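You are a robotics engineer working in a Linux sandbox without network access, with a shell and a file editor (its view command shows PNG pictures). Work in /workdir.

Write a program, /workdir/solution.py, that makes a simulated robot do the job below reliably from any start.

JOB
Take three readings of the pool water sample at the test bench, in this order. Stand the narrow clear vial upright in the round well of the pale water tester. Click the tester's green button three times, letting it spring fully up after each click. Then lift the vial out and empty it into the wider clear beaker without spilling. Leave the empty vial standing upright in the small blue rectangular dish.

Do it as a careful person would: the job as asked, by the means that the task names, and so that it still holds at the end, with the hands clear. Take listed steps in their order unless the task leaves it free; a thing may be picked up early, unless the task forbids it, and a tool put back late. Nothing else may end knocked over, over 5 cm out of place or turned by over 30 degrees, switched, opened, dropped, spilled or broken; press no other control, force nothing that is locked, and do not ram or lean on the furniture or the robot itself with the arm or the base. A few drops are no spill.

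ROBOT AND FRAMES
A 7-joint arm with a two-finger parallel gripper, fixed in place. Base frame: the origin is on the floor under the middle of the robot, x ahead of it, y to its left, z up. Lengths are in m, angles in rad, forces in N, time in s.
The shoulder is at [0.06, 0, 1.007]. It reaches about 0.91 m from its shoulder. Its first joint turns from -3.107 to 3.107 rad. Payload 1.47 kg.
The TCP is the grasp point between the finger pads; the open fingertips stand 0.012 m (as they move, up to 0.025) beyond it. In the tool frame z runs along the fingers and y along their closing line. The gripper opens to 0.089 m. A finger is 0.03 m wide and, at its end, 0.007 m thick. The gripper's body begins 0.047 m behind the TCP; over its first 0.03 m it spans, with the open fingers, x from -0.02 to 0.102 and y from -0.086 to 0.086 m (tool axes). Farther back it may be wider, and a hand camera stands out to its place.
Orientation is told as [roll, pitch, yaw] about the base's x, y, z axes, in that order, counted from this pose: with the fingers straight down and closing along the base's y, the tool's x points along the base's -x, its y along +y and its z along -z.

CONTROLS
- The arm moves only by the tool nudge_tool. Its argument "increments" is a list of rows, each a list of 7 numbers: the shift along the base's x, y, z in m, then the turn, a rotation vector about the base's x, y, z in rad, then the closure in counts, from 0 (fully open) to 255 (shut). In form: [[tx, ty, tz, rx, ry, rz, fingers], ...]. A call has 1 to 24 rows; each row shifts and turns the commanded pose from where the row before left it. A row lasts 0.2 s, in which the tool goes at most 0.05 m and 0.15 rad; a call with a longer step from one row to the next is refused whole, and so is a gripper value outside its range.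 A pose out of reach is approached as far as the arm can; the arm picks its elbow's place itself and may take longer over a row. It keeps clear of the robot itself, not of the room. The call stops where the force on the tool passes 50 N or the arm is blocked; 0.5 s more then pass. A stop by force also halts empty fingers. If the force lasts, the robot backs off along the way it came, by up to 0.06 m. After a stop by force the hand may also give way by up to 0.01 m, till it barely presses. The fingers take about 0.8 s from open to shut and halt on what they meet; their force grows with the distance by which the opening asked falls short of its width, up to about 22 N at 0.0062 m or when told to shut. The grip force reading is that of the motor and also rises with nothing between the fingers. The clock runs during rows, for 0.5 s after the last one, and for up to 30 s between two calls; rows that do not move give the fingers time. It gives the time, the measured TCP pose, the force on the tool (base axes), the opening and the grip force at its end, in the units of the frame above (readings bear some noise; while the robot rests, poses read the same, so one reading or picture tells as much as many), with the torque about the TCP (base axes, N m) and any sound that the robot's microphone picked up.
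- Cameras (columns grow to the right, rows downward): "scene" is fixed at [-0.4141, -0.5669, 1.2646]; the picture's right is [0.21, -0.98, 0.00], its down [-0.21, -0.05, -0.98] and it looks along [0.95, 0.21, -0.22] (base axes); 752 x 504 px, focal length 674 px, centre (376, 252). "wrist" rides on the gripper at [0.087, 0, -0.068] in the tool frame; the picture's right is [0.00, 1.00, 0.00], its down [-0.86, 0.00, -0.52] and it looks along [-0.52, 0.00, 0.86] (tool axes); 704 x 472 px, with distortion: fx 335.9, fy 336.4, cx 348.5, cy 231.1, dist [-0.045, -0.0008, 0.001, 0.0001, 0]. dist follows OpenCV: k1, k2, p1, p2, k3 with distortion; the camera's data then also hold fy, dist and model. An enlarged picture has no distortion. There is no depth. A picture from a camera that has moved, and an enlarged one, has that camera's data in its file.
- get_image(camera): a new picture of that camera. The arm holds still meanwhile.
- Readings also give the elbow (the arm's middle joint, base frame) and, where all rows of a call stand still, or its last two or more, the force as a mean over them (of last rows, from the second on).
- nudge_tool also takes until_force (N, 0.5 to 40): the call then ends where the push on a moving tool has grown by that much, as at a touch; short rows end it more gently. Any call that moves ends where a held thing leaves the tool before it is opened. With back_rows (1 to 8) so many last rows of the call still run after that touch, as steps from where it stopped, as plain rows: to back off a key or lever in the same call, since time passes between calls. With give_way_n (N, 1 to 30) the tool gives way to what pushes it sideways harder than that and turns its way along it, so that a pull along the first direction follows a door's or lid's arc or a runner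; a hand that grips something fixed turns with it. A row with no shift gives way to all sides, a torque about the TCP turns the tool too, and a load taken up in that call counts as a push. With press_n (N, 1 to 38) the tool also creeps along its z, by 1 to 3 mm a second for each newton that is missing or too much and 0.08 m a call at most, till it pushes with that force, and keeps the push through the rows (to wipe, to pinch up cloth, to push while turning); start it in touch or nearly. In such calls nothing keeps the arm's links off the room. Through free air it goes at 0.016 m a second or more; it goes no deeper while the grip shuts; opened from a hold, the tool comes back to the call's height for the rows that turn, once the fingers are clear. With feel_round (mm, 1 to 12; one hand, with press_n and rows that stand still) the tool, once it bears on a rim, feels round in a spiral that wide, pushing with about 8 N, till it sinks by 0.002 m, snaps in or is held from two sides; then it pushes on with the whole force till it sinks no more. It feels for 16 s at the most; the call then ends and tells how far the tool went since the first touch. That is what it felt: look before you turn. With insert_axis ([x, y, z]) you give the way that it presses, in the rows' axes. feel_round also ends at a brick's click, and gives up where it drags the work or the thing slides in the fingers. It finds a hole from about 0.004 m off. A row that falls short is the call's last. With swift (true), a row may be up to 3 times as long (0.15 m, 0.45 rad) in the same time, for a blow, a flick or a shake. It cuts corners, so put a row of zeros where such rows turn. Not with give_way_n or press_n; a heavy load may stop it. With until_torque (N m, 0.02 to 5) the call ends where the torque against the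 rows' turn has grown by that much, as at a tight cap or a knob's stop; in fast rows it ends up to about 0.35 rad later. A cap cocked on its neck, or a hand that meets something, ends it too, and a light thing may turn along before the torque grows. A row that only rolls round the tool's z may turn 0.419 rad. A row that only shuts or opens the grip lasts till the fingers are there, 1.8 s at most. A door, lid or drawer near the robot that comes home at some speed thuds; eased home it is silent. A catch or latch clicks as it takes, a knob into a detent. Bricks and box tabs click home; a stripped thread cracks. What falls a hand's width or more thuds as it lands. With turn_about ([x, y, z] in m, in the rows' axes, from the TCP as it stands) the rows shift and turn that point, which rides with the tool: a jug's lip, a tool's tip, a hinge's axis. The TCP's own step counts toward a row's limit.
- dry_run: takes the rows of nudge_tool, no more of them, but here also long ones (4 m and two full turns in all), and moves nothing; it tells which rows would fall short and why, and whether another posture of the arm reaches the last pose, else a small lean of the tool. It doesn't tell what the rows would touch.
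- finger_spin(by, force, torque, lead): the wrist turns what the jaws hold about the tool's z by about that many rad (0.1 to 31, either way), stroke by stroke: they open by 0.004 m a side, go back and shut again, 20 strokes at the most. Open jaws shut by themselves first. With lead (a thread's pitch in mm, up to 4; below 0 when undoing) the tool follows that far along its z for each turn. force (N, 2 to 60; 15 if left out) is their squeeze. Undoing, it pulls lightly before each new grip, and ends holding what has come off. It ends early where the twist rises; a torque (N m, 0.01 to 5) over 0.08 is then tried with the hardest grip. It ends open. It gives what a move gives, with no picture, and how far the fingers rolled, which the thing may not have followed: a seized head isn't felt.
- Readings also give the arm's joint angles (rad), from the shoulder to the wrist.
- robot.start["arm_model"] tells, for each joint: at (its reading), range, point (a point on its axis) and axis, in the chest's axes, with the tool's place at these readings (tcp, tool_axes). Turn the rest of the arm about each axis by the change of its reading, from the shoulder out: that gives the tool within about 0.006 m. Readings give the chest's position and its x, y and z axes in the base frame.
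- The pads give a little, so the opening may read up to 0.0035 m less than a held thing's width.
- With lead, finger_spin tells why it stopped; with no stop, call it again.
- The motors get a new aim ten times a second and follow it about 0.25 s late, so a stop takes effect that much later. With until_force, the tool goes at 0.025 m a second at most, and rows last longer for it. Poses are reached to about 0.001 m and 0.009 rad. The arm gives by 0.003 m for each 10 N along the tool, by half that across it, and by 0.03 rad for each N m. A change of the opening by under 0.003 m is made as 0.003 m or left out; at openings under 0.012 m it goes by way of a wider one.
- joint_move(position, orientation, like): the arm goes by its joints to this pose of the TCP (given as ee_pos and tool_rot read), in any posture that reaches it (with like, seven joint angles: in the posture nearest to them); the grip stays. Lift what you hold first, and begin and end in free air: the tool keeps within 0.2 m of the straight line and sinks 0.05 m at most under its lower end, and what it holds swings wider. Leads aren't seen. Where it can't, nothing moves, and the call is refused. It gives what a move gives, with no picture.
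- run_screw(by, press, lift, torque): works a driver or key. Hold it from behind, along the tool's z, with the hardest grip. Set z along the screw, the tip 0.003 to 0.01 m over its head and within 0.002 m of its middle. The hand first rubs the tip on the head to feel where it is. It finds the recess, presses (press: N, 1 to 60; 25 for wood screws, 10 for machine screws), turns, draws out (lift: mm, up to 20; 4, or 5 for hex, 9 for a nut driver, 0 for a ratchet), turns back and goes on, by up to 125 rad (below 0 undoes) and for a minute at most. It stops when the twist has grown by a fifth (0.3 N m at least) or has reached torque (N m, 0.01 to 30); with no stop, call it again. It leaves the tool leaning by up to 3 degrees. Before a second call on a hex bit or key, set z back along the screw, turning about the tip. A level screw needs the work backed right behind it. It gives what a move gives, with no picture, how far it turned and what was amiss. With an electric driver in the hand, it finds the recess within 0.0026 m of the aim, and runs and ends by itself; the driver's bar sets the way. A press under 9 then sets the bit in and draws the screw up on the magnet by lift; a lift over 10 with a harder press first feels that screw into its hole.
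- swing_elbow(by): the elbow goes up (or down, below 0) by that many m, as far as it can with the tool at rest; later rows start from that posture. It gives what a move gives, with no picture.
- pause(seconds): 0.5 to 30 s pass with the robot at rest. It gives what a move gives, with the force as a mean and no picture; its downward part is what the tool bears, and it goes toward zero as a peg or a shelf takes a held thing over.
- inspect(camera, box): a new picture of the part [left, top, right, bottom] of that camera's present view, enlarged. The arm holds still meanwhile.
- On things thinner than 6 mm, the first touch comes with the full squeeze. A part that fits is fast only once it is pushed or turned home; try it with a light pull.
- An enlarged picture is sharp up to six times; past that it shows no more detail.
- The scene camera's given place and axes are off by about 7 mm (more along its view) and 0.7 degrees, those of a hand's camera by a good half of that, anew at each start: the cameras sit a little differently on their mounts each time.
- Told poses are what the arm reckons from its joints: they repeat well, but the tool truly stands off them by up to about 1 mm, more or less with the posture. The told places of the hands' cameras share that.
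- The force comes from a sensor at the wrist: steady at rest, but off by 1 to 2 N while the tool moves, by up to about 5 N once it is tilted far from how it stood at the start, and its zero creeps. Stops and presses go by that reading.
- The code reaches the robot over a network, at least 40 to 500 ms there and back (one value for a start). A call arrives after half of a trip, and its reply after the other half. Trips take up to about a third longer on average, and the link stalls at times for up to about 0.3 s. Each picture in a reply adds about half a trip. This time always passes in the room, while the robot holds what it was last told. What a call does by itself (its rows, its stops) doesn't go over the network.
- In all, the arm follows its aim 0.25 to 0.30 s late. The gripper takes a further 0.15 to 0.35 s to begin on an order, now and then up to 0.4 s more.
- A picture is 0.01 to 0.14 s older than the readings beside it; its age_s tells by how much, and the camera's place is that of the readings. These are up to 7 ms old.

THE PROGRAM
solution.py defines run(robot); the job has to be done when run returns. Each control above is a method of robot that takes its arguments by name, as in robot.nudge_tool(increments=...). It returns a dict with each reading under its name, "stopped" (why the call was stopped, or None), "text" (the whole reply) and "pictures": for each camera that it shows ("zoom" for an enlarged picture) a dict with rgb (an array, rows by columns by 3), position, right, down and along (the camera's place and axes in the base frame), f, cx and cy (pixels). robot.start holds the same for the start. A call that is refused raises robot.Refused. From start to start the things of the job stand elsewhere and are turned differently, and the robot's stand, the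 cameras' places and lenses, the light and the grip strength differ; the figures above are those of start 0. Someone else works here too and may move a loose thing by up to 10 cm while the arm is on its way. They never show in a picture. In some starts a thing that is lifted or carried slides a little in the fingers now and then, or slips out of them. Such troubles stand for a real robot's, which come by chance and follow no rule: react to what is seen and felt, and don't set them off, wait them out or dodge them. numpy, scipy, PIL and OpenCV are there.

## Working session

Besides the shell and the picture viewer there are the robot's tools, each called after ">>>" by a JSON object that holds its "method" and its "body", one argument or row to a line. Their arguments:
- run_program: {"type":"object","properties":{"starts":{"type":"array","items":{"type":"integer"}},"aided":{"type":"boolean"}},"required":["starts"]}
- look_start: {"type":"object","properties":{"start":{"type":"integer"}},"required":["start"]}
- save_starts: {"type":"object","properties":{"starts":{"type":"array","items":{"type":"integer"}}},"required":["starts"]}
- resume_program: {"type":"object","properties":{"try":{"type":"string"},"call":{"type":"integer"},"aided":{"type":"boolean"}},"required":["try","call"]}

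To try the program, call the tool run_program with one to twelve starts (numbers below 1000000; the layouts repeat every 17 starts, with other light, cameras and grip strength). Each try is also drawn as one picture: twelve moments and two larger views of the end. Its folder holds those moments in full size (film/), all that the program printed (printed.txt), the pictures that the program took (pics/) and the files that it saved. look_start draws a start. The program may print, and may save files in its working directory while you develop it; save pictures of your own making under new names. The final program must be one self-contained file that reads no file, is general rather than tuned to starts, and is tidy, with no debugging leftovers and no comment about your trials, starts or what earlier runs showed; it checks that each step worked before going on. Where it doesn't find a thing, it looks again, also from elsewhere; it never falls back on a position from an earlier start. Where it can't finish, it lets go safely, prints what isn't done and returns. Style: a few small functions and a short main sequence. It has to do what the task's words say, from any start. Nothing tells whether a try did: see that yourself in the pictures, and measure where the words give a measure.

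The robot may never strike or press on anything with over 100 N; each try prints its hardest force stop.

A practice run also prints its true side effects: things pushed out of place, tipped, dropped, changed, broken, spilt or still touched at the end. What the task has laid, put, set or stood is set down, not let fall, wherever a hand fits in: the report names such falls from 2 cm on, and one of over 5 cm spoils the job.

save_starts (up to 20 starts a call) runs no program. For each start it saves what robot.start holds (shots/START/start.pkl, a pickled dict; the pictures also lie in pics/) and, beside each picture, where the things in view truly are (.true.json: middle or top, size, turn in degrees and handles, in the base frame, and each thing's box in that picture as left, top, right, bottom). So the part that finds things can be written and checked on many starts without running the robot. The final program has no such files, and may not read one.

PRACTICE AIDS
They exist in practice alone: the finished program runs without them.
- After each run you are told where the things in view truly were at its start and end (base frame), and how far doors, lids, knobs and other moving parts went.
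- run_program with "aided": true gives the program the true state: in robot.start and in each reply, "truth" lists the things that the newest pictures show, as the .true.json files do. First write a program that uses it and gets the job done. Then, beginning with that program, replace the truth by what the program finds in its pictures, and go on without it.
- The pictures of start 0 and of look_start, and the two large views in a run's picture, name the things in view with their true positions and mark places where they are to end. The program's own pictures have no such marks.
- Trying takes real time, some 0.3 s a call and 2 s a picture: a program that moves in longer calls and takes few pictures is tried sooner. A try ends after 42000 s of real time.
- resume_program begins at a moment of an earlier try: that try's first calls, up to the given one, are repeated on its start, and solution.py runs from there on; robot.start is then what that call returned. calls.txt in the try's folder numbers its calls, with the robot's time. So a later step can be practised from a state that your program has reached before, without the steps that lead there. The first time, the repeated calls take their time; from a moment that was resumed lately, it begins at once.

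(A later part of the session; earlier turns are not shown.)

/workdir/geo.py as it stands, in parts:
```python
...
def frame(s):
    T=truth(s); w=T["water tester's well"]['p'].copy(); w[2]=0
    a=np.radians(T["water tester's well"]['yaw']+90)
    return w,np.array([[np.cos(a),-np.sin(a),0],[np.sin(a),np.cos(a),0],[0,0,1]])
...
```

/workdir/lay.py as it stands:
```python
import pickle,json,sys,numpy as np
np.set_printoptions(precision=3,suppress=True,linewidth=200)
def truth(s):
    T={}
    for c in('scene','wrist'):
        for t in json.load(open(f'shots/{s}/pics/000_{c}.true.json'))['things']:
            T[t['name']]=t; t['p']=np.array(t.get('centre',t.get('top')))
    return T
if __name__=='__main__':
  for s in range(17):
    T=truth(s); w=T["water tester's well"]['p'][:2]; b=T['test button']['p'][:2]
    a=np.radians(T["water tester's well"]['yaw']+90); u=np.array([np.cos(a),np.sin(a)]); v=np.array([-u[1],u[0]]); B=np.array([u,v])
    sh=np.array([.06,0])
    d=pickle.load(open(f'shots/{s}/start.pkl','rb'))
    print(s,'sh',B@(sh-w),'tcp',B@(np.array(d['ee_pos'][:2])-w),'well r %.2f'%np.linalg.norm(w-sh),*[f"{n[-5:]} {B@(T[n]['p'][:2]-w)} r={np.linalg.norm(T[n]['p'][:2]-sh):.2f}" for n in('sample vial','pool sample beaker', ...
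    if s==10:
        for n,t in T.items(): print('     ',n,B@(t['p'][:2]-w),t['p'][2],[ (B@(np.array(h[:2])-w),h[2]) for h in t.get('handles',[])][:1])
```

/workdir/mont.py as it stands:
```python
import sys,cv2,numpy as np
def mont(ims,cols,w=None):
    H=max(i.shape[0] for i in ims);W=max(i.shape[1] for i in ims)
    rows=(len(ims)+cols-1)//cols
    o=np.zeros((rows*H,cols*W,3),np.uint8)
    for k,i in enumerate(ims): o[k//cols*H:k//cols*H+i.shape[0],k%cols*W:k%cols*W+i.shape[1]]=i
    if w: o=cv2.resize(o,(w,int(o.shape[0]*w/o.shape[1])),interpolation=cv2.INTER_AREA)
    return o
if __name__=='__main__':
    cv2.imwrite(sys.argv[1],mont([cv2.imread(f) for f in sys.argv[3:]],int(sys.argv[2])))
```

```bash
cd /workdir; python - <<'E'
import pickle,numpy as np
from lay import truth
for s in list(range(17))+[17, 20, 23, 27, 29, 31, 34, 37, 40, 44, 46, 48]:
    d=pickle.load(open(f'shots/{s}/start.pkl','rb'));T=truth(s);sc=d['pictures']['scene'];w=d['pictures']['wrist']
    print(s,s%17,d['joint angles'],T['sample vial']['p'][:2], *([sc['position'],sc['f'],w['f'],w['cx']] if s>16 else []))
E
```

```text
0 0 [-0.272, -0.175, -0.424, 1.23, -0.082, 2.068, 2.409] [ 0.451 -0.745]
1 1 [-0.693, -0.347, 0.145, 1.307, 0.058, 2.176, 2.615] [ 0.567 -0.447]
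2 2 [1.627, -0.164, 0.01, 1.473, 0.002, 1.831, -1.504] [0.238 0.278]
3 3 [1.337, -0.117, 0.017, 1.426, 0.002, 1.833, -1.785] [0.287 0.585]
4 4 [1.302, -0.414, -0.49, 1.257, -0.243, 2.239, -2.449] [0.215 0.344]
5 5 [0.969, -0.188, 0.066, 1.36, 0.012, 1.97, -2.103] [0.288 0.791]
6 6 [-1.096, -0.26, -0.019, 1.567, -0.005, 1.834, 2.026] [ 0.563 -0.592]
7 7 [1.082, -0.408, -0.365, 1.344, -0.175, 2.175, -2.498] [0.784 0.249]
8 8 [1.304, -0.075, 0.026, 1.381, 0.002, 1.836, -1.81] [-0.009  0.546]
9 9 [1.045, -0.353, 0.007, 1.419, 0.002, 2.075, -2.087] [0.542 0.115]
10 10 [1.04, -0.028, 0.005, 1.328, 0.0, 1.841, -2.096] [0.728 0.363]
11 11 [1.098, -0.3, 0.01, 1.318, 0.003, 2.126, -2.032] [0.56  0.347]
12 12 [1.07, -0.154, 0.04, 1.161, 0.009, 2.135, -2.03] [0.164 0.747]
13 13 [-1.719, -0.206, -0.038, 1.26, -0.009, 2.087, 1.381] [ 0.667 -0.354]
14 14 [1.424, -0.585, -0.572, 1.34, -0.401, 2.267, -2.475] [0.163 0.553]
15 15 [1.363, -0.26, 0.005, 1.477, 0.002, 1.927, -1.773] [0.426 0.256]
16 16 [1.785, -0.129, 0.014, 1.44, 0.002, 1.833, -1.342] [0.143 0.546]
17 0 [-1.438, -0.232, 0.012, 1.23, 0.003, 2.142, 1.717] [ 0.451 -0.745] [ 1.131 -0.164  1.329] 683.8 335.9 348.5
20 3 [1.243, -0.309, 0.024, 1.368, 0.009, 2.08, -1.871] [0.286 0.585] [-0.462  0.382  1.399] 692.4 335.9 348.5
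23 6 [-0.597, -0.265, -0.023, 1.372, -0.005, 2.033, 2.519] [ 0.563 -0.592] [ 1.213 -0.642  1.368] 664.5 335.9 348.5
27 10 [0.665, -0.084, -0.002, 1.389, 0.0, 1.836, -2.478] [0.728 0.363] [ 1.145 -0.478  1.224] 590.9 335.9 348.5
29 12 [0.967, -0.337, 0.009, 1.375, 0.0, 2.108, -2.169] [0.164 0.747] [ 0.8   -0.007  1.254] 692.4 335.9 348.5
31 14 [0.801, -0.387, 0.035, 1.464, 0.016, 2.065, -2.299] [0.163 0.553] [ 0.844 -0.227  1.222] 599.8 335.9 348.5
34 0 [-1.745, -0.654, 0.668, 1.524, 0.456, 2.112, 2.204] [ 0.451 -0.745] [0.894 0.2   1.314] 692.4 335.9 348.5
37 3 [1.147, -0.204, 0.021, 1.314, 0.003, 2.032, -1.972] [0.287 0.585] [-0.437  0.548  1.451] 692.4 335.9 348.5
40 6 [-1.581, -0.171, -0.017, 1.482, -0.003, 1.831, 1.543] [ 0.563 -0.592] [ 1.021 -0.062  1.29 ] 692.4 335.9 348.5
44 10 [1.105, -0.323, -0.314, 1.223, -0.124, 2.222, -2.412] [0.728 0.363] [ 1.154 -0.473  1.248] 584.5 335.9 348.5
46 12 [1.044, -0.166, -0.031, 1.388, -0.009, 1.918, -2.131] [0.164 0.747] [0.686 0.04  1.347] 692.4 335.9 348.5
48 14 [0.817, -0.325, 0.002, 1.625, 0.0, 1.841, -2.325] [0.163 0.553] [-0.377  0.71   1.302] 656.5 335.9 348.5
```

```bash
mkdir -p /workdir/src; cd /workdir; cat > src/a_head.py <<'E'
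"""Test a pool water sample: vial into the tester, three clicks, pour it back, vial into the dish."""
from itertools import product

import cv2
import numpy as np
from scipy.spatial.transform import Rotation

UP = np.array([0.0, 0.0, 1.0])
SHOULDER = np.array([0.06, 0.0, 1.007])
TOOL_DOWN = np.diag([-1.0, 1.0, -1.0])

# Heights and sizes of the things (m).
BENCH_Z = 0.88
WELL_FLOOR_Z, WELL_RIM_Z, WELL_R = 0.895, 0.93, 0.027
BUTTON_Z, BUTTON_R, BUTTON_TRAVEL, BUTTON_TO_WELL = 0.929, 0.0105, 0.004, 0.11
VIAL_H, VIAL_R = 0.085, 0.02
BEAKER_RIM_Z, BEAKER_R = 0.97, 0.038
DISH_FLOOR_Z, DISH_RIM_Z = 0.883, 0.89

# How the hand holds the vial: this far under its rim and this far beyond the TCP.
GRIP_DEPTH, GRIP_AHEAD = 0.023, 0.01
OPEN, AJAR = 0.089, 0.068
CARRY_Z = 1.06

# The bolted tester and the room's fittings, as boxes (low corner, high corner) in the bench
# frame: origin under the well, x toward the wall, y to the left along the bench.
FITTINGS = [
    ((-0.35, -0.86, 0.0), (0.29, 0.80, BENCH_Z)),        # bench
    ((0.29, -1.0, 0.0), (0.5, 1.0, 2.5)),                # wall
    ((0.10, 0.07, 1.21), (0.3, 0.73, 1.8)),              # drawer cabinet
    ((0.07, -0.86, 1.315), (0.3, -0.01, 1.6)),           # shelf
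    ((0.20, -0.125, 1.19), (0.3, -0.105, 1.32)),         # shelf bracket
    ((-0.16, 0.46, BENCH_Z), (0.06, 0.62, 0.905)),       # can press: base
    ((-0.03, 0.475, BENCH_Z), (0.05, 0.61, 1.045)),      # can press: plate
    ((-0.03, 0.52, BENCH_Z), (0.04, 0.56, 1.27)),        # can press: lever
    ((0.11, 0.49, BENCH_Z), (0.26, 0.79, 0.96)),         # tray of cans
    ((-0.05, -0.80, BENCH_Z), (0.10, -0.51, 0.95)),      # charger
    ((-0.132, -0.067, BENCH_Z), (-0.036, 0.067, 0.92)),  # tester: body
    ((-0.036, -0.067, BENCH_Z), (0.033, 0.067, 0.894)),  # tester: foot of the well
]
E
cat > src/b_plan.py <<'E'


# ---------------------------------------------------------------- poses and clearance
# A pose is (x, y, z, swing, tilt, roll): the TCP, then in degrees the fingers' heading off the
# line from the shoulder, their tilt from straight down (camera on top) and their roll.

def unit(v):
    return v / np.linalg.norm(v, axis=-1, keepdims=True)


def polar(point):
    d = np.asarray(point)[..., :2] - SHOULDER[:2]
    return np.arctan2(d[..., 1], d[..., 0]), np.linalg.norm(d, axis=-1)


def from_polar(azimuth, radius):
    return SHOULDER[:2] + np.stack([radius * np.cos(azimuth), radius * np.sin(azimuth)], -1)


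def axes_of(poses):
    poses = np.asarray(poses)
    swing, tilt, roll = np.radians(poses[..., 3:]).T
    angles = np.stack([polar(poses)[0] + swing + np.pi, tilt + np.pi, roll], -1)
    return Rotation.from_euler("ZYZ", angles).as_matrix()


def pose_for(point, offset, swing, tilt, roll=0.0):
    """The pose that brings the tool-frame offset to the point."""
    pose = np.array([*point, swing, tilt, roll], float)
    pose[:3] -= axes_of(pose) @ offset
    pose[3] += np.degrees(polar(point)[0] - polar(pose)[0])
    return pose


def at_height(pose, z):
    return np.array([*pose[:2], z, *pose[3:]])


def between(start, end, shares):
    """Poses on the way from start to end, swinging round the shoulder."""
    a, b = (np.array([*polar(p), *p[2:]]) for p in (start, end))
    way = a + np.outer(shares, b - a)
    return np.column_stack([from_polar(way[:, 0], way[:, 1]), way[:, 2:]])


def through(*poses, steps=12):
    shares = np.linspace(0, 1, steps)
    return np.vstack([between(a, b, shares) for a, b in zip(poses, poses[1:])])


def hand_spheres(opening):
    """Rows of (x, y, z, radius) in the tool frame that cover the gripper and its camera."""
    half, tip = opening / 2, 0.025 - 0.013 * (opening / OPEN) ** 2.7
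    side = [(x, half + 0.005, tip - z, 0.008) for x in (-0.008, 0.008) for z in (0.007, 0.02, 0.035)]
    side += [(0, half + 0.009, tip - 0.046, 0.015), (0, half + 0.028, tip - 0.062, 0.012),
             (0, 0.047 + half * 0.65, tip - 0.078, 0.012), (0, 0.026, -0.068, 0.03),
             (0, 0.018, -0.1, 0.036), (0, 0.01, -0.135, 0.04)]
    middle = [(0, 0, -0.068, 0.03), (-0.04, 0, -0.1, 0.029), (0.094, 0, -0.084, 0.022),
              (0.06, 0, -0.11, 0.015), (0, 0, -0.17, 0.05), (0, 0, -0.21, 0.045), (0, 0, -0.255, 0.048)]
    return np.array(side + [(x, -y, z, r) for x, y, z, r in side] + middle)


def vial_spheres(hold):
    """Spheres that cover a held vial; a hold is its mouth's middle and its axis in the tool frame."""
    mouth, axis = hold
    return np.array([(*(mouth - axis * depth), VIAL_R + 0.002) for depth in (0.012, 0.04, 0.07)])


def planned_hold(tilt):
    axis = np.array([np.sin(np.radians(tilt)), 0, -np.cos(np.radians(tilt))])
    return GRIP_AHEAD * UP + GRIP_DEPTH * axis, axis


def arm_spheres(poses, axes):
    """Points along the forearm, and how far the wrist is inside its limits of reach."""
    along = axes[:, :, 2]
    hub = poses[:, :3] - 0.247 * along
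    inward = SHOULDER - hub
    wrist = hub + 0.076 * unit(inward - along * np.sum(inward * along, 1, keepdims=True))
    span = np.linalg.norm(wrist - SHOULDER, axis=1, keepdims=True)
    out = (wrist - SHOULDER) / span
    run = (0.298 ** 2 - 0.351 ** 2 + span ** 2) / (2 * span)
    rise = np.sqrt(np.maximum(0.298 ** 2 - run ** 2, 0))
    elbow = SHOULDER + run * out + rise * unit(UP - out * out[:, 2:])
    forearm = np.stack([wrist + (elbow - wrist) * s for s in (0, 0.2, 0.45, 0.7, 1)], 1)
    return forearm, np.minimum(0.648 - span, span - 0.22)


def solid(centre, half, z_low, z_high, radius=0.0, yaw=0.0):
    """An upright box with half sides `half`, grown sideways by the radius."""
    return (*centre[:2], (z_low + z_high) / 2, *half[:2], (z_high - z_low) / 2, radius, yaw)


def margins(poses, spheres, solids):
    """For each pose, the least of the room left to any solid and the reach left to the arm."""
    poses, solids = np.atleast_2d(poses), np.array(solids)
    axes = axes_of(poses)
    forearm, reach = arm_spheres(poses, axes)
    points = np.concatenate([poses[:, None, :3] + spheres[:, :3] @ axes.transpose(0, 2, 1), forearm], 1)
    radii = np.concatenate([spheres[:, 3], np.full(forearm.shape[1], 0.055)])
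    x, y, z = np.moveaxis(points[:, :, None] - solids[:, :3], -1, 0)
    cos, sin = np.cos(solids[:, 7]), np.sin(solids[:, 7])
    side = np.hypot(np.maximum(abs(x * cos + y * sin) - solids[:, 3], 0),
                    np.maximum(abs(y * cos - x * sin) - solids[:, 4], 0)) - solids[:, 6]
    gaps = np.hypot(np.maximum(side, 0), np.maximum(abs(z) - solids[:, 5], 0)) - radii[:, None]
    return np.minimum(gaps.min((1, 2)), reach[:, 0])


SWINGS = (0, 12, -12, 24, -24, 36, -36, 48, -48, 60, -60, 75, -75)


def plan_visit(point, offset, tilt, spheres, solids):
    """The best way to bring a tool point straight down on a point: (merit, margin, pose)."""
    options = []
    for swing in SWINGS:
        pose = pose_for(point, offset, swing, tilt)
        margin = margins(through(pose, at_height(pose, pose[2] + 0.06), steps=3), spheres, solids).min()
        options.append((min(margin, 0.025) - 1e-4 * abs(swing), margin, pose))
    return max(options, key=lambda option: option[0])


def pour_poses(beaker, hold, swing, tilt, way):
    """Roll the vial over until it hangs mouth down, its lowest lip kept over the beaker."""
    mouth, axis = hold
    azimuth, radius = polar(beaker)
    spot = from_polar(azimuth, np.clip(0.86, radius - 0.012, radius))
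    last_tilt = max(114 - np.degrees(np.arccos(-axis[2])), tilt)
    poses = []
    for roll in np.arange(0, 166, 5.0):
        lean = np.interp(roll, (0, 60, 165), (tilt, tilt if radius < 0.82 else last_tilt, last_tilt))
        up = axes_of([*spot, 0, swing, lean, way * max(roll, 30)])[2]
        lip = mouth - VIAL_R * unit(up - axis * (up @ axis))
        tipped = np.degrees(np.arccos(up @ axis))
        above = np.interp(tipped, (25, 45, 65, 90), (0.09, 0.06, 0.042, 0.026))
        poses.append(pose_for((*spot, BEAKER_RIM_Z + above), lip, swing, lean, way * roll))
    poses[0][2] = BEAKER_RIM_Z + VIAL_H
    poses[:7] = between(poses[0], poses[6], np.linspace(0, 1, 7))
    return np.array(poses)


def plan_pours(beaker, hold, tilt, solids):
    """The ways to pour, best first: (merit, margin, poses)."""
    spheres = np.vstack([hand_spheres(2 * VIAL_R), vial_spheres(hold)])
    options = []
    for swing, way in product((0, 12, 24, 36, 48, 60, 75), (1, -1)):
        poses = pour_poses(beaker, hold, way * swing, tilt, way)
        margin = margins(poses, spheres, solids).min()
        options.append((min(margin, 0.025) - 1e-4 * abs(swing - 48), margin, poses))
    return sorted(options, key=lambda option: -option[0])
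E
cat > t3.py <<'E'
import time
from geo import *
exec(open('src/a_head.py').read()+open('src/b_plan.py').read())
def fixed(w,B):
    yaw=np.arctan2(B[1,0],B[0,0]); S=[]
    for lo,hi in np.array(FITTINGS): S.append(solid(w+B@(lo+hi)/2,(hi-lo)/2,lo[2],hi[2],0,yaw))
    S.append(solid(w-.11*B[:,0],(0,0),.88,BUTTON_Z,BUTTON_R)); return S
for s in range(17):
    T=truth(s);w,B=frame(s);S=fixed(w,B);v,b,d=[T[n]['p'] for n in('sample vial','pool sample beaker','reagent dish')]
    well=solid(w,(0,0),.88,WELL_RIM_Z,WELL_R);bk=solid(b,(0,0),.88,.97,.042)
    t=time.time();o=f'{s:2d}'
    for tilt in(30,45):
        r=plan_visit((*v[:2],.965),planned_hold(tilt)[0],tilt,hand_spheres(AJAR),S+[well,bk]); o+=f' pick{tilt} {r[1]*1e3:3.0f}/{r[2][3]:3.0f}'
    for tilt in(45,55):
        h=planned_hold(tilt)
        r=plan_visit((*w[:2],.98),h[0],tilt,hand_spheres(AJAR),S+[bk]); o+=f' | {tilt} well {r[1]*1e3:3.0f}/{r[2][3]:3.0f}'
        r=plan_visit((*d[:2],.968),h[0],tilt,hand_spheres(AJAR),S+[well,bk]); o+=f' dish {r[1]*1e3:3.0f}/{r[2][3]:3.0f}'
        r=plan_pours(b,h,tilt,S+[well])[0]; o+=f' pour {r[1]*1e3:3.0f}/{r[2][0,3]:3.0f}'
        if s in(0,1): print(np.round(1e3*margins(r[2],hand_spheres(.04),[bk])).astype(int),'\n',np.round(1e3*margins(r[2],vial_spheres(h),[bk])).astype(int))
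    print(o,'%.2f'%(time.time()-t))
print(r[2][::3],np.degrees(np.arccos((axes_of(r[2])@h[1])[:,2])))
E
python t3.py
```

```text
[ 8 11 14 17 19 21 22 27 30 31 25 23 20 18 15 13 11 11 10 10 11 12 12 12 13 15 17 18 20 22 24 26 28 30] 
 [ 8  9  9  9 10 11 13 11 11 10 11 13 16 18 19 21 22 22 23 23 23 24 24 24 25 25 26 26 26 27 27 27 27 27]
[35 34 33 32 32 31 30 31 31 32 29 25 23 21 19 18 17 17 17 15 14 14 13 12 14 16 17 19 21 22 24 26 28 30] 
 [10 10 10 10 11 12 13 12 11 10 10 11 13 16 18 19 21 22 22 23 23 24 24 24 25 25 26 26 26 27 27 27 27 27]
 0 pick30 -24/  0 pick45  26/ 12 | 45 well  24/  0 dish  50/ 49 pour   8/ 11 | 55 well  24/  0 dish  37/ 49 pour  18/ -1 0.12
[60 58 56 54 53 51 49 50 46 42 38 34 31 27 25 23 22 20 19 18 17 16 15 14 14 13 15 17 19 21 23 25 27 30] 
 [ 9  9  9  9  9  9 10 13 12 11 11 10 10 11 13 15 17 19 20 22 22 23 23 23 24 24 25 25 26 26 26 27 27 27]
[61 59 57 55 53 51 50 45 40 35 31 26 24 22 20 19 18 17 17 16 15 14 13 13 14 15 17 19 20 22 24 26 28 30] 
 [10 10 10 10 11 12 13 12 11 10 10 11 13 15 17 19 20 22 22 23 23 23 24 24 24 25 25 26 26 26 27 27 27 27]
 1 pick30  36/ -0 pick45  41/ -0 | 45 well  35/  0 dish  50/  0 pour  23/-48 | 55 well  29/  0 dish  49/  0 pour  39/-48 0.12
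 2 pick30  39/ 61 pick45  47/ 76 | 45 well  35/  0 dish  50/ 61 pour  51/-48 | 55 well  29/  0 dish  49/ 61 pour  43/ 48 0.11
 3 pick30  49/  0 pick45  47/  0 | 45 well  35/  0 dish  50/  0 pour  18/-11 | 55 well  29/  0 dish  49/  0 pour  32/-11 0.11
 4 pick30  30/ 36 pick45  47/ 61 | 45 well  28/  0 dish  31/ 61 pour   7/ 35 | 55 well  28/  0 dish  49/ 76 pour   8/ 48 0.11
 5 pick30  -6/  0 pick45  47/  0 | 45 well  28/  0 dish  37/  0 pour  55/ 48 | 55 well  28/  0 dish  44/ -0 pour  55/ 48 0.11
 6 pick30  22/ 24 pick45  31/ 36 | 45 well  28/  0 dish  50/  0 pour  25/ 23 | 55 well  28/  0 dish  49/  0 pour  25/ 35 0.11
 7 pick30  49/  0 pick45  47/  0 | 45 well  24/ -0 dish  35/ 37 pour  28/ 47 | 55 well  27/-12 dish  48/ 49 pour  49/ 48 0.11
 8 pick30  49/  0 pick45  47/  0 | 45 well  30/  0 dish  50/  0 pour   7/ 60 | 55 well  31/  0 dish  49/  0 pour   8/ 48 0.11
 9 pick30  25/ 48 pick45  25/ 49 | 45 well  25/  0 dish  50/ -0 pour  70/ 47 | 55 well  29/ 12 dish  49/  0 pour  92/ 47 0.11
10 pick30  -8/ 12 pick45  43/  0 | 45 well  24/ -0 dish  41/  0 pour   8/ 48 | 55 well  24/  0 dish  49/  0 pour  13/ 48 0.11
11 pick30  49/  0 pick45  47/  0 | 45 well  30/  0 dish  27/-61 pour   7/ 48 | 55 well  30/  0 dish  26/-61 pour   9/-48 0.11
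12 pick30  49/ -0 pick45  47/ -0 | 45 well  27/  0 dish  29/  0 pour   2/ 11 | 55 well  27/ -0 dish  24/  0 pour  23/ 11 0.11
13 pick30  49/ -0 pick45  47/ -0 | 45 well  29/  0 dish  50/  0 pour  -0/ 48 | 55 well  29/  0 dish  49/  0 pour   8/ 48 0.11
14 pick30  49/  0 pick45  47/  0 | 45 well  35/  0 dish  48/  0 pour   7/ 48 | 55 well  29/  0 dish  47/  0 pour  10/-48 0.11
15 pick30  28/  0 pick45  32/-37 | 45 well  24/  0 dish  50/ 76 pour  66/ 47 | 55 well  24/  0 dish  49/ 76 pour  76/ 48 0.11
16 pick30  49/  0 pick45  47/  0 | 45 well  26/  0 dish  50/  0 pour  31/ 48 | 55 well  26/  0 dish  49/  0 pour  44/ 48 0.11
[[  0.083   0.76    1.055  47.632  55.      0.   ]
 [  0.078   0.76    1.054  47.236  55.     15.   ]
 [  0.073   0.76    1.053  46.84   55.     30.   ]
 [  0.07    0.76    1.042  46.613  55.     45.   ]
 [  0.068   0.762   1.032  46.467  55.     60.   ]
 [  0.067   0.765   1.028  46.412  55.571  75.   ]
 [  0.068   0.769   1.025  46.46   56.143  90.   ]
 [  0.07    0.772   1.023  46.601  56.714 105.   ]
 [  0.073   0.776   1.022  46.818  57.286 120.   ]
 [  0.076   0.779   1.025  47.08   57.857 135.   ]
 [  0.08    0.781   1.027  47.352  58.429 150.   ]
 [  0.083   0.783   1.028  47.594  59.    165.   ]] [    nan   4.095   8.188  12.276  16.355  20.425  24.481  28.52   32.54   36.538  40.509  44.45   48.356  52.29   56.191  60.055  63.877  67.648  71.364  75.016  78.596  82.094  85.499  88.8
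  91.984  95.036  97.939 100.678 103.232 105.581 107.704 109.581 111.188 112.508]/workdir/t3.py:21: RuntimeWarning: invalid value encountered in arccos
  print(r[2][::3],np.degrees(np.arccos((axes_of(r[2])@h[1])[:,2])))
```

```bash
cd /workdir; python - <<'E'
s=open('src/b_plan.py').read()
a=s.index('def pour_poses'); b=s.index('def plan_pours')
s=s[:a]+'''def pour_poses(beaker, hold, swing, tilt, way):
    """From upright beside the beaker, roll the vial mouth down with its lowest lip over the beaker."""
    mouth, axis = hold
    azimuth, radius = polar(beaker)
    spot = from_polar(azimuth, np.clip(0.86, radius - 0.01, radius))
    last_tilt = max(114 - np.degrees(np.arccos(-axis[2])), tilt)
    poses = []
    for roll in np.arange(0, 166, 5.0):
        lean = np.interp(roll, (0, 60, 165), (tilt, tilt if radius < 0.82 else last_tilt, last_tilt))
        axes = axes_of([*spot, 0, swing, lean, way * max(roll, 45)])
        lip = mouth - VIAL_R * unit(axes[2] - axis * (axes[2] @ axis))
        tipped = np.degrees(np.arccos(axes[2] @ axis)) * min(roll / 45, 1)
        short = np.interp(tipped, (0, 30, 50, 90), (0.062, 0.038, 0.012, 0.005))
        above = np.interp(tipped, (0, 30, 50, 90), (0.075, 0.055, 0.043, 0.028))
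        point = (*(spot - short * unit((axes @ axis)[:2])), BEAKER_RIM_Z + above)
        poses.append(pose_for(point, lip, swing + np.degrees(azimuth - polar(point)[0]), lean, way * roll))
    return np.array(poses)


'''+s[b:]+'''

def plan_routes(start, goal, spheres, solids):
    """Lists of waypoints from start to goal that keep clear of the solids, best first."""
    middle = between(start, goal, [0.5])[0]
    routes = [[start, goal]]
    for z in (1.04, 1.07, 1.11):
        leave, arrive = at_height(start, max(z, start[2])), at_height(goal, max(z, goal[2]))
        routes += [[start, leave, arrive, goal], [start, leave, goal], [start, arrive, goal]]
        for like, radius in product((start, middle, goal), (0.48, 0.58, 0.68)):
            via = np.array([*from_polar(polar(like)[0], radius), max(z + 0.02, like[2]), *middle[3:]])
            routes += [[start, via, goal], [start, leave, via, arrive, goal]]
    rated = []
    for route in routes:
        poses = through(*route)
        room = margins(poses, spheres, solids)
        steps = np.linalg.norm(np.diff(poses[:, :3], axis=0), axis=1)
        cramped = (np.maximum(0.04 - room[1:], 0) / 0.012) ** 2 + 15 * np.maximum(1.07 - poses[1:, 2], 0)
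        if room.min() > min(0.006, room[0] - 0.001, room[-1] - 0.001):
            rated.append((steps @ (1 + cramped), route))
    return [route for _, route in sorted(rated, key=lambda item: item[0])]


def plan_view(point, distance, spheres, solids):
    """A pose from which the hand camera sees the point from about above, clear of the fingers."""
    offset = np.array([0.087, 0, -0.068]) + distance * np.array([-0.39, 0, 0.92])
    poses = np.array([pose_for(point, offset, swing, tilt)
                      for tilt in (0, 10, 20, 30, 40, 50, 60) for swing in (0, 25, -25)])
    room = np.minimum(margins(poses, spheres, solids), 0.05)
    return poses[np.argmax(room - 2e-4 * (abs(poses[:, 3]) + abs(poses[:, 4] - 27)))]
'''
open('src/b_plan.py','w').write(s)
E
cat > src/c_arm.py <<'E'


# ---------------------------------------------------------------- driving the arm

class Trouble(Exception):
    """A step did not work."""


class Arm:
    """Moves the robot through poses and keeps its latest readings."""

    def __init__(self, robot):
        self.robot, self.reading, self.closure = robot, robot.start, 0
        self.pose = None

    @property
    def tcp(self):
        return np.array(self.reading["ee_pos"])

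    @property
    def axes(self):
        return Rotation.from_euler("xyz", self.reading["tool_rot"]).as_matrix() @ TOOL_DOWN

    def nudge(self, rows, **options):
        self.reading = self.robot.nudge_tool(increments=np.asarray(rows, float).tolist(), **options)
        return self.reading["stopped"]

    def rows_to(self, poses):
        points = np.vstack([self.tcp, poses[:, :3]])
        turns = Rotation.from_matrix(np.concatenate([[self.axes], axes_of(poses)]))
        return np.column_stack([np.diff(points, axis=0), (turns[1:] * turns[:-1].inv()).as_rotvec(),
                                np.full(len(poses), self.closure)])

    def can_follow(self, route):
        rows = self.rows_to(paced(route, count=24))
        return "would fall short" not in self.robot.dry_run(increments=rows.tolist())["text"]

    def follow(self, route, pace=1.0, **options):
        """Go along the waypoints; returns why the arm stopped early, if it did."""
        poses = paced(route, pace)
        count = int(np.ceil(len(poses) / 24))
        for part in np.array_split(poses, count):
            stopped = self.nudge(self.rows_to(part), **options)
            off = np.linalg.norm(part[:, :3] - self.tcp, axis=1)
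            off += 0.1 * np.linalg.norm(axes_of(part) - self.axes, axis=(1, 2))
            if stopped or off[-1] > 0.012:
                self.pose = np.array([*self.tcp, *part[np.argmin(off), 3:]])
                return stopped or "the pose was not reached"
        self.pose = poses[-1]
        return None

    def move(self, *route, pace=1.0):
        stopped = self.follow([self.pose, *route], pace)
        if stopped:
            raise Trouble(f"the arm stopped: {stopped}")

    def travel(self, goal, spheres, solids):
        for route in plan_routes(self.pose, goal, spheres, solids)[:8]:
            if self.can_follow(route):
                return self.move(*route[1:])
        raise Trouble("there is no clear way for the arm")

    def take_posture(self, pose):
        """Go to the pose by the joints, with the elbow up and the wrist unwound."""
        swing = np.radians(pose[3])
        like = [polar(pose)[0], 0, 0, 1.8, np.clip(swing * 1.5, -0.9, 0.9), 0.8, np.clip(-swing * 2, -2, 2)]
        self.reading = self.robot.joint_move(
            position=pose[:3].tolist(), like=[float(angle) for angle in like],
            orientation=Rotation.from_matrix(axes_of(pose) @ TOOL_DOWN).as_euler("xyz").tolist())
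        self.pose = pose

    def grip(self, opening):
        self.closure = round(255 * (1 - opening / OPEN))
        self.nudge([[0, 0, 0, 0, 0, 0, self.closure]] * 3)
        return self.reading["opening"]


def paced(route, pace=1.0, count=None):
    """One pose per row along the waypoints, easing in and out."""
    poses = through(*route)
    steps = np.diff(poses, axis=0)
    turned = abs(steps[:, 3] + np.degrees(np.diff(polar(poses)[0]))) + np.hypot(steps[:, 4], steps[:, 5])
    cost = np.maximum(np.linalg.norm(steps[:, :3], axis=1) / 0.028, turned / 5)
    done = np.concatenate([[0], np.cumsum(cost + 1e-9)])
    share = np.linspace(0, 1, 1 + (count or int(done[-1] / pace) + 3))[1:]
    aims = done[-1] * share ** 2 * (3 - 2 * share)
    return np.column_stack([np.interp(aims, done, column) for column in poses.T])
E
cat > src/x_aided.py <<'E'

def run(robot):
    arm=Arm(robot); T={}
    def upd(r):
        for t in r.get('truth',[]): T[t['name']]=dict(t,p=np.array(t.get('centre',t.get('top'))))
        return r
    def shot(tag): robot.tag=tag; upd(robot.get_image(camera='wrist')); robot.tag=''
    def scene(tag,P,m=.13):
        p=robot.start['pictures']['scene'];d=P-p['position'];z=d@p['along'];x=d@p['right']/z*p['f']+376;y=d@p['down']/z*p['f']+252;h=m/z*p['f']
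        robot.tag=tag
        try: upd(robot.inspect(camera='scene',box=[max(x-h*1.5,0),max(y-h,0),min(x+h*1.5,752),min(y+h,504)]))
        except robot.Refused as e: print(e)
        robot.tag=''
    upd(robot.start)
    W=T["water tester's well"];w=W['p']*[1,1,0];a=np.radians(W['yaw']+90);B=Rotation.from_euler('z',a).as_matrix()
    S=[solid(w+B@(lo+hi)/2,(hi-lo)/2,lo[2],hi[2],0,a) for lo,hi in np.array(FITTINGS)]+[solid(w-.11*B[:,0],(0,0),.88,BUTTON_Z,BUTTON_R)]
    def sol(*skip):
        o=list(S)
        if 'well' not in skip: o.append(solid(w,(0,0),.88,WELL_RIM_Z,WELL_R))
        if 'beaker' not in skip: o.append(solid(T['pool sample beaker']['p'],(0,0),.88,.97,.042))
        if 'vial' not in skip: o.append(solid(T['sample vial']['p'],(0,0),.88,T['sample vial']['foot_top_z'][1],.02))
        b=T.get('golf trolley battery')
        if b: o+= [solid(b['p'],(.075,.055),.88,.957,0,np.radians(b['yaw'])),solid(b['p'],(.055,.01),.88,1.01,0,np.radians(b['yaw']))]
        return o
    arm.take_posture(np.array([*from_polar(polar(w)[0],.36),1.22,0,25,0])); shot('home')
    E=hand_spheres(OPEN)
    for q,d in [((-.05,0),.3),((-.15,-.22),.42),((.12,-.22),.42),((.12,.22),.42),((-.15,.22),.42)]:
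        arm.travel(plan_view(w+B@[*q,.88],d,E,sol()),E,sol()); shot('survey')
    def best(point,sp,solids,tilts,pref):
        o=[(plan_visit(point,planned_hold(t)[0],t,sp,solids),t) for t in tilts]
        return max(o,key=lambda r:r[0][0]-2e-4*abs(r[1]-pref))
    A=hand_spheres(AJAR)
    def take(pose):
        arm.travel(at_height(pose,pose[2]+.06),A,sol()); shot('hover vial')
        arm.grip(AJAR); arm.move(pose,pace=.4); shot('round vial'); print('grip',arm.grip(0),arm.reading['grip_force']); shot('gripped')
        arm.move(at_height(pose,pose[2]+.06),pace=.4); shot('held')
    def put(point,hold,tilt,skip):
        H=np.vstack([hand_spheres(.04),vial_spheres(hold)])
        _,m,pose=plan_visit(point,hold[0],tilt,A,sol('vial',skip)); print('put',m,pose)
        arm.travel(at_height(pose,pose[2]+.06),H,sol('vial')); shot('held over '+skip)
        arm.move(at_height(pose,pose[2]+.045))
        print(arm.follow([arm.pose,at_height(pose,pose[2]-.012)],.15,until_force=4),'depth',arm.tcp-pose[:3],arm.reading['force']); shot('set'); scene('set',arm.tcp,.09)
        arm.grip(AJAR); shot('released'); arm.move(at_height(pose,pose[2]+.06),pace=.4); shot('above '+skip); print(T['sample vial'])
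    v=T['sample vial']['p']
    opts=[]
    for t in (30,40,45,50,55,60):
        h=planned_hold(t);p1=plan_visit((*v[:2],.965),h[0],t,A,sol('vial'));p2=plan_visit((*w[:2],.98),h[0],t,A,sol('vial','well'))
        opts.append((p1[0]+p2[0]-2e-4*abs(t-40),t,p1[2]))
    _,tilt,pose=max(opts,key=lambda o:o[0]); print('take',pose)
    take(pose); put((*w[:2],.98),planned_hold(tilt),tilt,'well')
    arm.grip(0); Z=hand_spheres(0)
    b=w-.11*B[:,0]+BUTTON_Z*UP
    o=[plan_visit(b+.03*UP,np.array([-.013,0,.025]),t,Z,sol()) for t in (15,25,35)]
    _,m,pose=max(o,key=lambda r:r[0]-2e-4*r[2][4]); print('button',m,pose)
    arm.travel(pose,Z,sol()); shot('button')
    z0=pose[2]-.03
    arm.move(at_height(pose,z0+.003))
    for k in range(12):
        arm.nudge([[0,0,-.001,0,0,0,255],[0]*6+[255],[0]*6+[255]]); r=arm.reading; print('press %.4f'%(arm.tcp[2]-z0),r['mean force'],[l for l in r['text'].split('\n') if 'sound' in l or 'hear' in l],[t.get('now') for t in r['truth'] if t['name']=='test button'])
        if r['force'][2]>20: break
    scene('pressed',b,.07); shot('pressed')
    arm.move(at_height(pose,z0+.008)); scene('up',b,.07)
    for k in range(2):
        print(arm.follow([arm.pose,at_height(pose,z0-.012)],.1,until_force=12),arm.tcp[2]-z0,arm.reading['text'])
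        arm.move(at_height(pose,z0+.008)); scene('up',b,.07)
    arm.move(pose); shot('button')
    opts=[]
    for t in (45,50,55,60):
        h=planned_hold(t);p1=plan_visit((*w[:2],.98),h[0],t,A,sol('vial','well'));p2=plan_visit((*T['reagent dish']['p'][:2],.968),h[0],t,A,sol('vial'));p3=plan_pours(T['pool sample beaker']['p'],h,t,sol('vial','beaker'))[0]
        opts.append((p1[0]+p2[0]+p3[0]-2e-4*abs(t-48),t,p1[2]))
    _,tilt,pose=max(opts,key=lambda o:o[0]); print('take',pose); take(pose)
    hold=planned_hold(tilt);H=np.vstack([hand_spheres(.04),vial_spheres(hold)]);bk=T['pool sample beaker']['p']
    _,m,poses=plan_pours(bk,hold,tilt,sol('vial','beaker'))[0]; print('pour',m,poses[0],margins(poses,H,sol('vial')).min())
    arm.travel(poses[0],H,sol('vial')); shot('pour0'); scene('pour',bk+.06*UP); print(arm.can_follow(poses),arm.reading['joint angles'])
    for i,j in((0,10),(10,20),(20,27),(27,34)):
        arm.move(*poses[i:j],pace=.5); shot('pour'); scene('pour',bk+.06*UP); print(arm.reading['joint angles'],arm.reading['force'],T['sample vial'])
    robot.pause(seconds=2); shot('poured'); scene('pour',bk+.06*UP)
    arm.move(*poses[::-1]); print(arm.reading['joint angles']); shot('held')
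    put((*T['reagent dish']['p'][:2],DISH_FLOOR_Z+VIAL_H),hold,tilt,'dish')
E
cat > src/z_rec.py <<'E'


_run = run
class _Rec:
    def __init__(s, robot):
        s._r=robot; s.start=robot.start; s.Refused=robot.Refused; s.log=[]; s.tag=''
    def __getattr__(s, name):
        def call(**kw):
            import sys
            f=sys._getframe(1); st=[]
            while f and len(st)<7: st.append(f.f_code.co_name); f=f.f_back
            e=dict(n=len(s.log)+1,call=name,kw=kw,tag=s.tag,stack=st); s.log.append(e)
            r=getattr(s._r,name)(**kw)
            e['r']={k:v for k,v in r.items() if k!='pictures'}
            return r
        return call
def run(robot):
    import pickle
    np.set_printoptions(precision=4,suppress=True,linewidth=200)
    r=_Rec(robot)
    try: _run(r)
    finally: pickle.dump(r.log,open('log.pkl','wb'))
E
cat src/a_head.py src/b_plan.py src/c_arm.py src/x_aided.py src/z_rec.py > solution.py; python t3.py 2>/dev/null| sed -n '1,4p;12,17p;20,22p'
```

```text
[18 19 19 20 20 21 21 18 15 13 11 10  9  9  9  8  7  8  8  9 10 12 13 14 15 17 19 20 22 24 26 28 30 30] 
 [16 18 19 20 20 21 21 22 21 17 15 13 15 16 17 18 20 21 22 23 24 25 26 26 27 27 28 28 28 29 29 29 29 29]
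[36 33 30 27 25 22 20 18 15 13 12 11 10 10 11 11 12 13 14 14 14 14 14 14 16 18 19 21 23 24 25 25 25 24] 
 [17 19 20 22 24 25 25 23 21 19 17 15 13 15 16 17 19 20 21 22 23 24 25 26 27 27 27 26 26 25 25 25 25 24]
 3 pick30  49/  0 pick45  47/  0 | 45 well  35/  0 dish  50/  0 pour  33/ -6 | 55 well  29/  0 dish  49/  0 pour  36/ -6 0.12
 4 pick30  30/ 36 pick45  47/ 61 | 45 well  28/  0 dish  31/ 61 pour  32/ 44 | 55 well  28/  0 dish  49/ 76 pour  35/ 44 0.12
 5 pick30  -6/  0 pick45  47/  0 | 45 well  28/  0 dish  37/  0 pour  30/ 43 | 55 well  28/  0 dish  44/ -0 pour  28/ 43 0.12
 6 pick30  22/ 24 pick45  31/ 36 | 45 well  28/  0 dish  50/  0 pour  37/ 31 | 55 well  28/  0 dish  49/  0 pour  40/ 19 0.12
 7 pick30  49/  0 pick45  47/  0 | 45 well  24/ -0 dish  35/ 37 pour  30/ 42 | 55 well  27/-12 dish  48/ 49 pour  51/ 42 0.11
 8 pick30  49/  0 pick45  47/  0 | 45 well  30/  0 dish  50/  0 pour  25/ 44 | 55 well  31/  0 dish  49/  0 pour  35/ 44 0.11
11 pick30  49/  0 pick45  47/  0 | 45 well  30/  0 dish  27/-61 pour  41/ 43 | 55 well  30/  0 dish  26/-61 pour  47/ 43 0.12
12 pick30  49/ -0 pick45  47/ -0 | 45 well  27/  0 dish  29/  0 pour  10/-19 | 55 well  27/ -0 dish  24/  0 pour  16/  7 0.12
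13 pick30  49/ -0 pick45  47/ -0 | 45 well  29/  0 dish  50/  0 pour  11/ 44 | 55 well  29/  0 dish  49/  0 pour  22/-31 0.12
```

>>> {"method": "run_program", "body": {
  "starts": [1],
  "aided": true
}}

```text
start 1: the program ran to its end; ended at 136 s after 112 calls; force stops 0; side effects: none; picture: runs/005_start1/film.png
truly, at the start (base frame, m): sample vial middle [0.567, -0.447, 0.923], turned -137.0 degrees; water tester's well top [0.435, -0.406, 0.895], turned -135.0 degrees; test button middle [0.357, -0.329, 0.925], slid to -0.0 (shut 0.0, open 0.004); pool sample beaker middle [0.697, -0.243, 0.925], turned -131.0 degrees; reagent dish middle [0.244, -0.711, 0.885], turned -86.0 degrees
truly, at the end (base frame, m): sample vial middle [0.241, -0.713, 0.927], turned -173.0 degrees; pool sample beaker middle [0.697, -0.243, 0.925], turned -131.0 degrees; reagent dish middle [0.244, -0.711, 0.885], turned -86.0 degrees; golf trolley battery middle [0.34, -0.82, 0.945], turned -135.0 degrees
truly, parts that move: test button slides from 0 (shut) to 4 (open) mm: -0 at the start, -0 to 4 on the way, -0 at the end; unions drawer slides from 0 (shut) to 121 (open) mm: 0 at the start, 0 to 0 on the way, 0 at the end; can press lever turns from 0 (shut) to 80 (open) degrees: -0 at the start, -0 to -0 on the way, -0 at the end; pins drawer slides from 0 (shut) to 121 (open) mm: 0 at the start, 0 to 0 on the way, 0 at the end; wicks drawer slides from 0 (shut) to 121 (open) mm: 0 at the start, 0 to 0 on the way, 0 at the end
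: the force on the tool changed by as much as was asked; the commanded pose now lies on the row's line, as far along as the tool got -0.0022127932435594966 time_s: 70.6
ee_pos: [0.3621, -0.3332, 0.9543]
tool_rot: [-0.002, 0.255, 2.309]
force: [-0.5, 1.1, 3.1]
ft_torque: [0.02, 0.06, 0.0]
opening: 0.0
grip_force: 15.7
joint angles: [-0.627, -0.222, -0.202, 2.391, -0.066, 0.714, 0.049]
elbow: [0.042, -0.0001, 1.3041]
joints allow a turn about the tool's z of: [3.142, -3.84]
chest position: [-0.0001, 0.0001, 1.007]
chest axes: [[1.0, 0.0, 0.0001], [0.0, 1.0, -0.0001], [-0.0001, 0.0001, 1.0]]
heard: click
stopped in row 10: the force on the tool changed by as much as was asked; the commanded pose now lies on the row's line, as far along as the tool got
take [ 0.4298 -0.4004  0.9634  0.     50.      0.    ]
grip 0.0403 21.5
pour 0.06537107507885606 [ 0.6637 -0.171   1.0284 42.9382 50.      0.    ] 0.011354051674343175
True [1.604, -0.464, -1.868, 1.946, 0.452, 0.497, -1.248]
[1.78, -0.436, -2.082, 1.864, 0.576, 0.552, -0.565] [0.2, -0.4, -0.8] {'name': 'sample vial', 'centre': [0.681, -0.174, 0.998], 'size': [0.041, 0.04, 0.085], 'yaw': -103.0, 'tilt': 34, 'foot_top_z': [0.948, 1.048], 'p': array([ 0.681, -0.174,  0.998])}
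[1.93, -0.476, -2.265, 1.752, 0.738, 0.597, 0.152] [-0.1, 0.1, -0.7] {'name': 'sample vial', 'centre': [0.707, -0.193, 1.008], 'size': [0.041, 0.04, 0.085], 'yaw': -167.0, 'tilt': 72, 'foot_top_z': [0.968, 1.049], 'p': array([ 0.707, -0.193,  1.008])}
[1.951, -0.489, -2.313, 1.733, 0.899, 0.616, 0.621] [0.0, -0.3, -0.7] {'name': 'sample vial', 'centre': [0.716, -0.206, 1.018], 'size': [0.041, 0.04, 0.085], 'yaw': 149.0, 'tilt': 95, 'foot_top_z': [0.986, 1.05], 'p': array([ 0.716, -0.206,  1.018])}
[1.965, -0.511, -2.358, 1.702, 1.033, 0.665, 1.098] [-0.4, -1.0, -1.2] {'name': 'sample vial', 'centre': [0.724, -0.222, 1.028], 'size': [0.041, 0.04, 0.085], 'yaw': 126.0, 'tilt': 112, 'foot_top_z': [0.991, 1.065], 'p': array([ 0.724, -0.222,  1.028])}
[1.62, -0.45, -1.89, 1.941, 0.485, 0.506, -1.271]
put 0.04976981366030964 [ 0.2421 -0.7036  0.9514  0.     50.      0.    ]
stopped in row 15: the force on the tool changed by as much as was asked; the commanded pose now lies on the row's line, as far along as the tool got depth [-0.0011 -0.0008 -0.0011] [-0.3, 0.7, 0.4]
{'name': 'sample vial', 'centre': [0.241, -0.713, 0.927], 'size': [0.041, 0.04, 0.085], 'yaw': -173.0, 'tilt': 0, 'foot_top_z': [0.884, 0.969], 'p': array([ 0.241, -0.713,  0.927])}
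```

```bash
cd /workdir; head -19 runs/005_start1/printed.txt | cut -c1-230; cat > show.py <<'E'
import sys,pickle,glob,cv2,re
from mont import mont
d=glob.glob(f'runs/{int(sys.argv[1]):03d}_*')[0]; L=pickle.load(open(d+'/log.pkl','rb')); ims=[]
for e in L:
    f=glob.glob(f"{d}/pics/{e['n']+1:03d}_*.png")
    lab=f"{e['n']} {e['call'][:3]} {e['kw'].get('camera','')} {e['tag']} {' '.join(e['stack'][1:4])}"
    if f and re.search(sys.argv[2],lab):
        im=cv2.imread(f[0]); s=float(sys.argv[4]) if len(sys.argv)>4 else .55; im=cv2.resize(im,None,fx=s,fy=s,interpolation=cv2.INTER_AREA); cv2.putText(im,lab,(3,14),0,.45,(0,255,255)); ims.append(im)
cv2.imwrite('v/a.png',mont(ims,int(sys.argv[3])));print(len(ims))
E
ls runs/005_start1/pics | head -8; python - <<'E'
import pickle
L=pickle.load(open('/workdir/runs/005_start1/log.pkl','rb'))
print([(e['n'],e['call']) for e in L[:8]])
for e in L:
    if 'travel' in e['stack'] and 'joint angles' in e['r'] or 'heard' in e['r']: print(e['n'],e['r']['joint angles'],e['r'].get('heard'))
E
```

```text
take [ 0.5622 -0.4427  0.9497  0.     40.      0.    ]
grip 0.0403 21.9
put 0.034416200069052855 [ 0.4306 -0.4013  0.9647  0.     40.      0.    ]
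stopped in row 13: the force on the tool changed by as much as was asked; the commanded pose now lies on the row's line, as far along as the tool got depth [ 0.0004 -0.0003  0.0014] [-0.2, 0.4, 0.4]
{'name': 'sample vial', 'centre': [0.435, -0.408, 0.939], 'size': [0.041, 0.04, 0.085], 'yaw': -144.0, 'tilt': 0, 'foot_top_z': [0.896, 0.981], 'p': array([ 0.435, -0.408,  0.939])}
button 0.030055576009536074 [ 0.3613 -0.3327  0.9865 -0.     15.      0.    ]
press 0.0025 [0.02, 0.4, -0.01] [] [-0.0]
press 0.0013 [-0.21, 0.27, 0.1] [] [-0.0]
press 0.0008 [-0.1, 0.08, 0.5] [] [-0.0]
press 0.0003 [-0.26, 0.24, 1.42] [] [0.0004]
press -0.0012 [-0.14, -0.02, 2.25] [] [0.0017]
press -0.0014 [-0.06, -0.13, 2.45] [] [0.0019]
press -0.0026 [0.02, -0.12, 2.93] ['heard: click'] [0.003]
press -0.0031 [-0.11, -0.1, 3.17] [] [0.0037]
press -0.0035 [-0.4, 0.23, 4.34] [] [0.004]
press -0.0035 [-1.0, 0.82, 6.06] [] [0.004]
press -0.0036 [-1.57, 1.43, 7.69] [] [0.004]
press -0.0037 [-2.14, 2.05, 9.33] [] [0.004]
stopped in row 10: the force on the tool changed by as much as was asked; the commanded pose now lies on the row's line, as far along as the tool got -0.0024127932435595856 time_s: 66.9
000_scene.json
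000_scene.png
000_wrist.json
000_wrist.png
002_wrist.json
002_wrist.png
006_wrist.json
006_wrist.png
[(1, 'joint_move'), (2, 'get_image'), (3, 'dry_run'), (4, 'nudge_tool'), (5, 'get_image'), (6, 'dry_run'), (7, 'nudge_tool'), (8, 'get_image')]
4 [-0.799, -0.569, -0.026, 2.449, -0.019, 0.74, 0.016] None
7 [-1.014, -0.714, -0.185, 2.183, -0.215, 1.148, 0.178] None
10 [-0.841, -0.183, -0.265, 1.948, -0.086, 0.67, 0.058] None
13 [-0.496, -0.215, -0.002, 1.979, 0.0, 0.684, 0.002] None
16 [-0.396, -0.775, 0.038, 2.229, 0.047, 1.157, -0.037] None
19 [-0.607, 0.264, -0.119, 1.897, 0.075, 0.288, -0.051] None
29 [-0.642, -0.154, -0.185, 2.354, -0.07, 0.243, 0.049] None
41 [-0.635, -0.269, -0.183, 2.34, -0.08, 0.806, 0.061] None
50 [-0.632, -0.227, -0.197, 2.398, -0.065, 0.709, 0.047] click
60 [-0.63, -0.227, -0.202, 2.4, -0.065, 0.702, 0.044] click
63 [-0.627, -0.222, -0.202, 2.391, -0.066, 0.714, 0.049] click
69 [-0.707, -0.157, -0.152, 2.487, -0.195, -0.061, 0.159] None
79 [1.604, -0.464, -1.868, 1.946, 0.452, 0.497, -1.248] None
102 [0.237, -0.124, -1.101, 2.124, 0.557, 0.281, -0.819] None
103 [-0.482, 0.686, -1.002, 1.66, 1.34, 0.401, -0.892] None
```

```bash
cd /workdir; cat > data.py <<'E'
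import pickle,glob,cv2,json,numpy as np
def rundir(n): return glob.glob(f'/workdir/runs/{int(n):03d}_*')[0]
def log(n):
    d=rundir(n); L=pickle.load(open(d+'/log.pkl','rb'))
    fs=sorted((f for f in glob.glob(d+'/pics/*.png') if '/000_' not in f),key=lambda f:int(f.split('/')[-1].split('_')[0])); k=0; last=None; T={}
    for e in L:
        r=e.get('r',{})
        if 'ee_pos' in r: last=r
        for t in r.get('truth',[]): T[t['name']]=dict(t,p=np.array(t.get('centre',t.get('top'))))
        e['T']=dict(T); e['last']=last
        e['lab']=f"{e['n']} {e['call'][:3]} {e['kw'].get('camera','')} {e['tag']} {' '.join(e['stack'][1:4])}"
        if e['call'] in('get_image','inspect') and r: e['file']=fs[k]; k+=1
    return L
def load(f):
    p={k:(np.array(v) if isinstance(v,list) else v) for k,v in json.load(open(f[:-4]+'.json')).items()}
    p['rgb']=np.ascontiguousarray(cv2.imread(f)[...,::-1]); return p
E
cat > show.py <<'E'
import sys,cv2,re
from mont import mont
from data import *
ims=[]
for n in sys.argv[1].split(','):
  for e in log(n):
    if 'file' in e and re.search(sys.argv[2],e['lab']):
        im=cv2.imread(e['file']); s=float(sys.argv[4]) if len(sys.argv)>4 else .55; im=cv2.resize(im,None,fx=s,fy=s,interpolation=cv2.INTER_AREA); cv2.putText(im,n+':'+e['lab'],(3,14),0,.45,(0,255,255)); ims.append(im)
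cv2.imwrite('v/a.png',mont(ims,int(sys.argv[3])));print(len(ims))
E
python show.py 5 'hover|round|held|set|press|up |pour|above' 6 .45
```

```text
32
```

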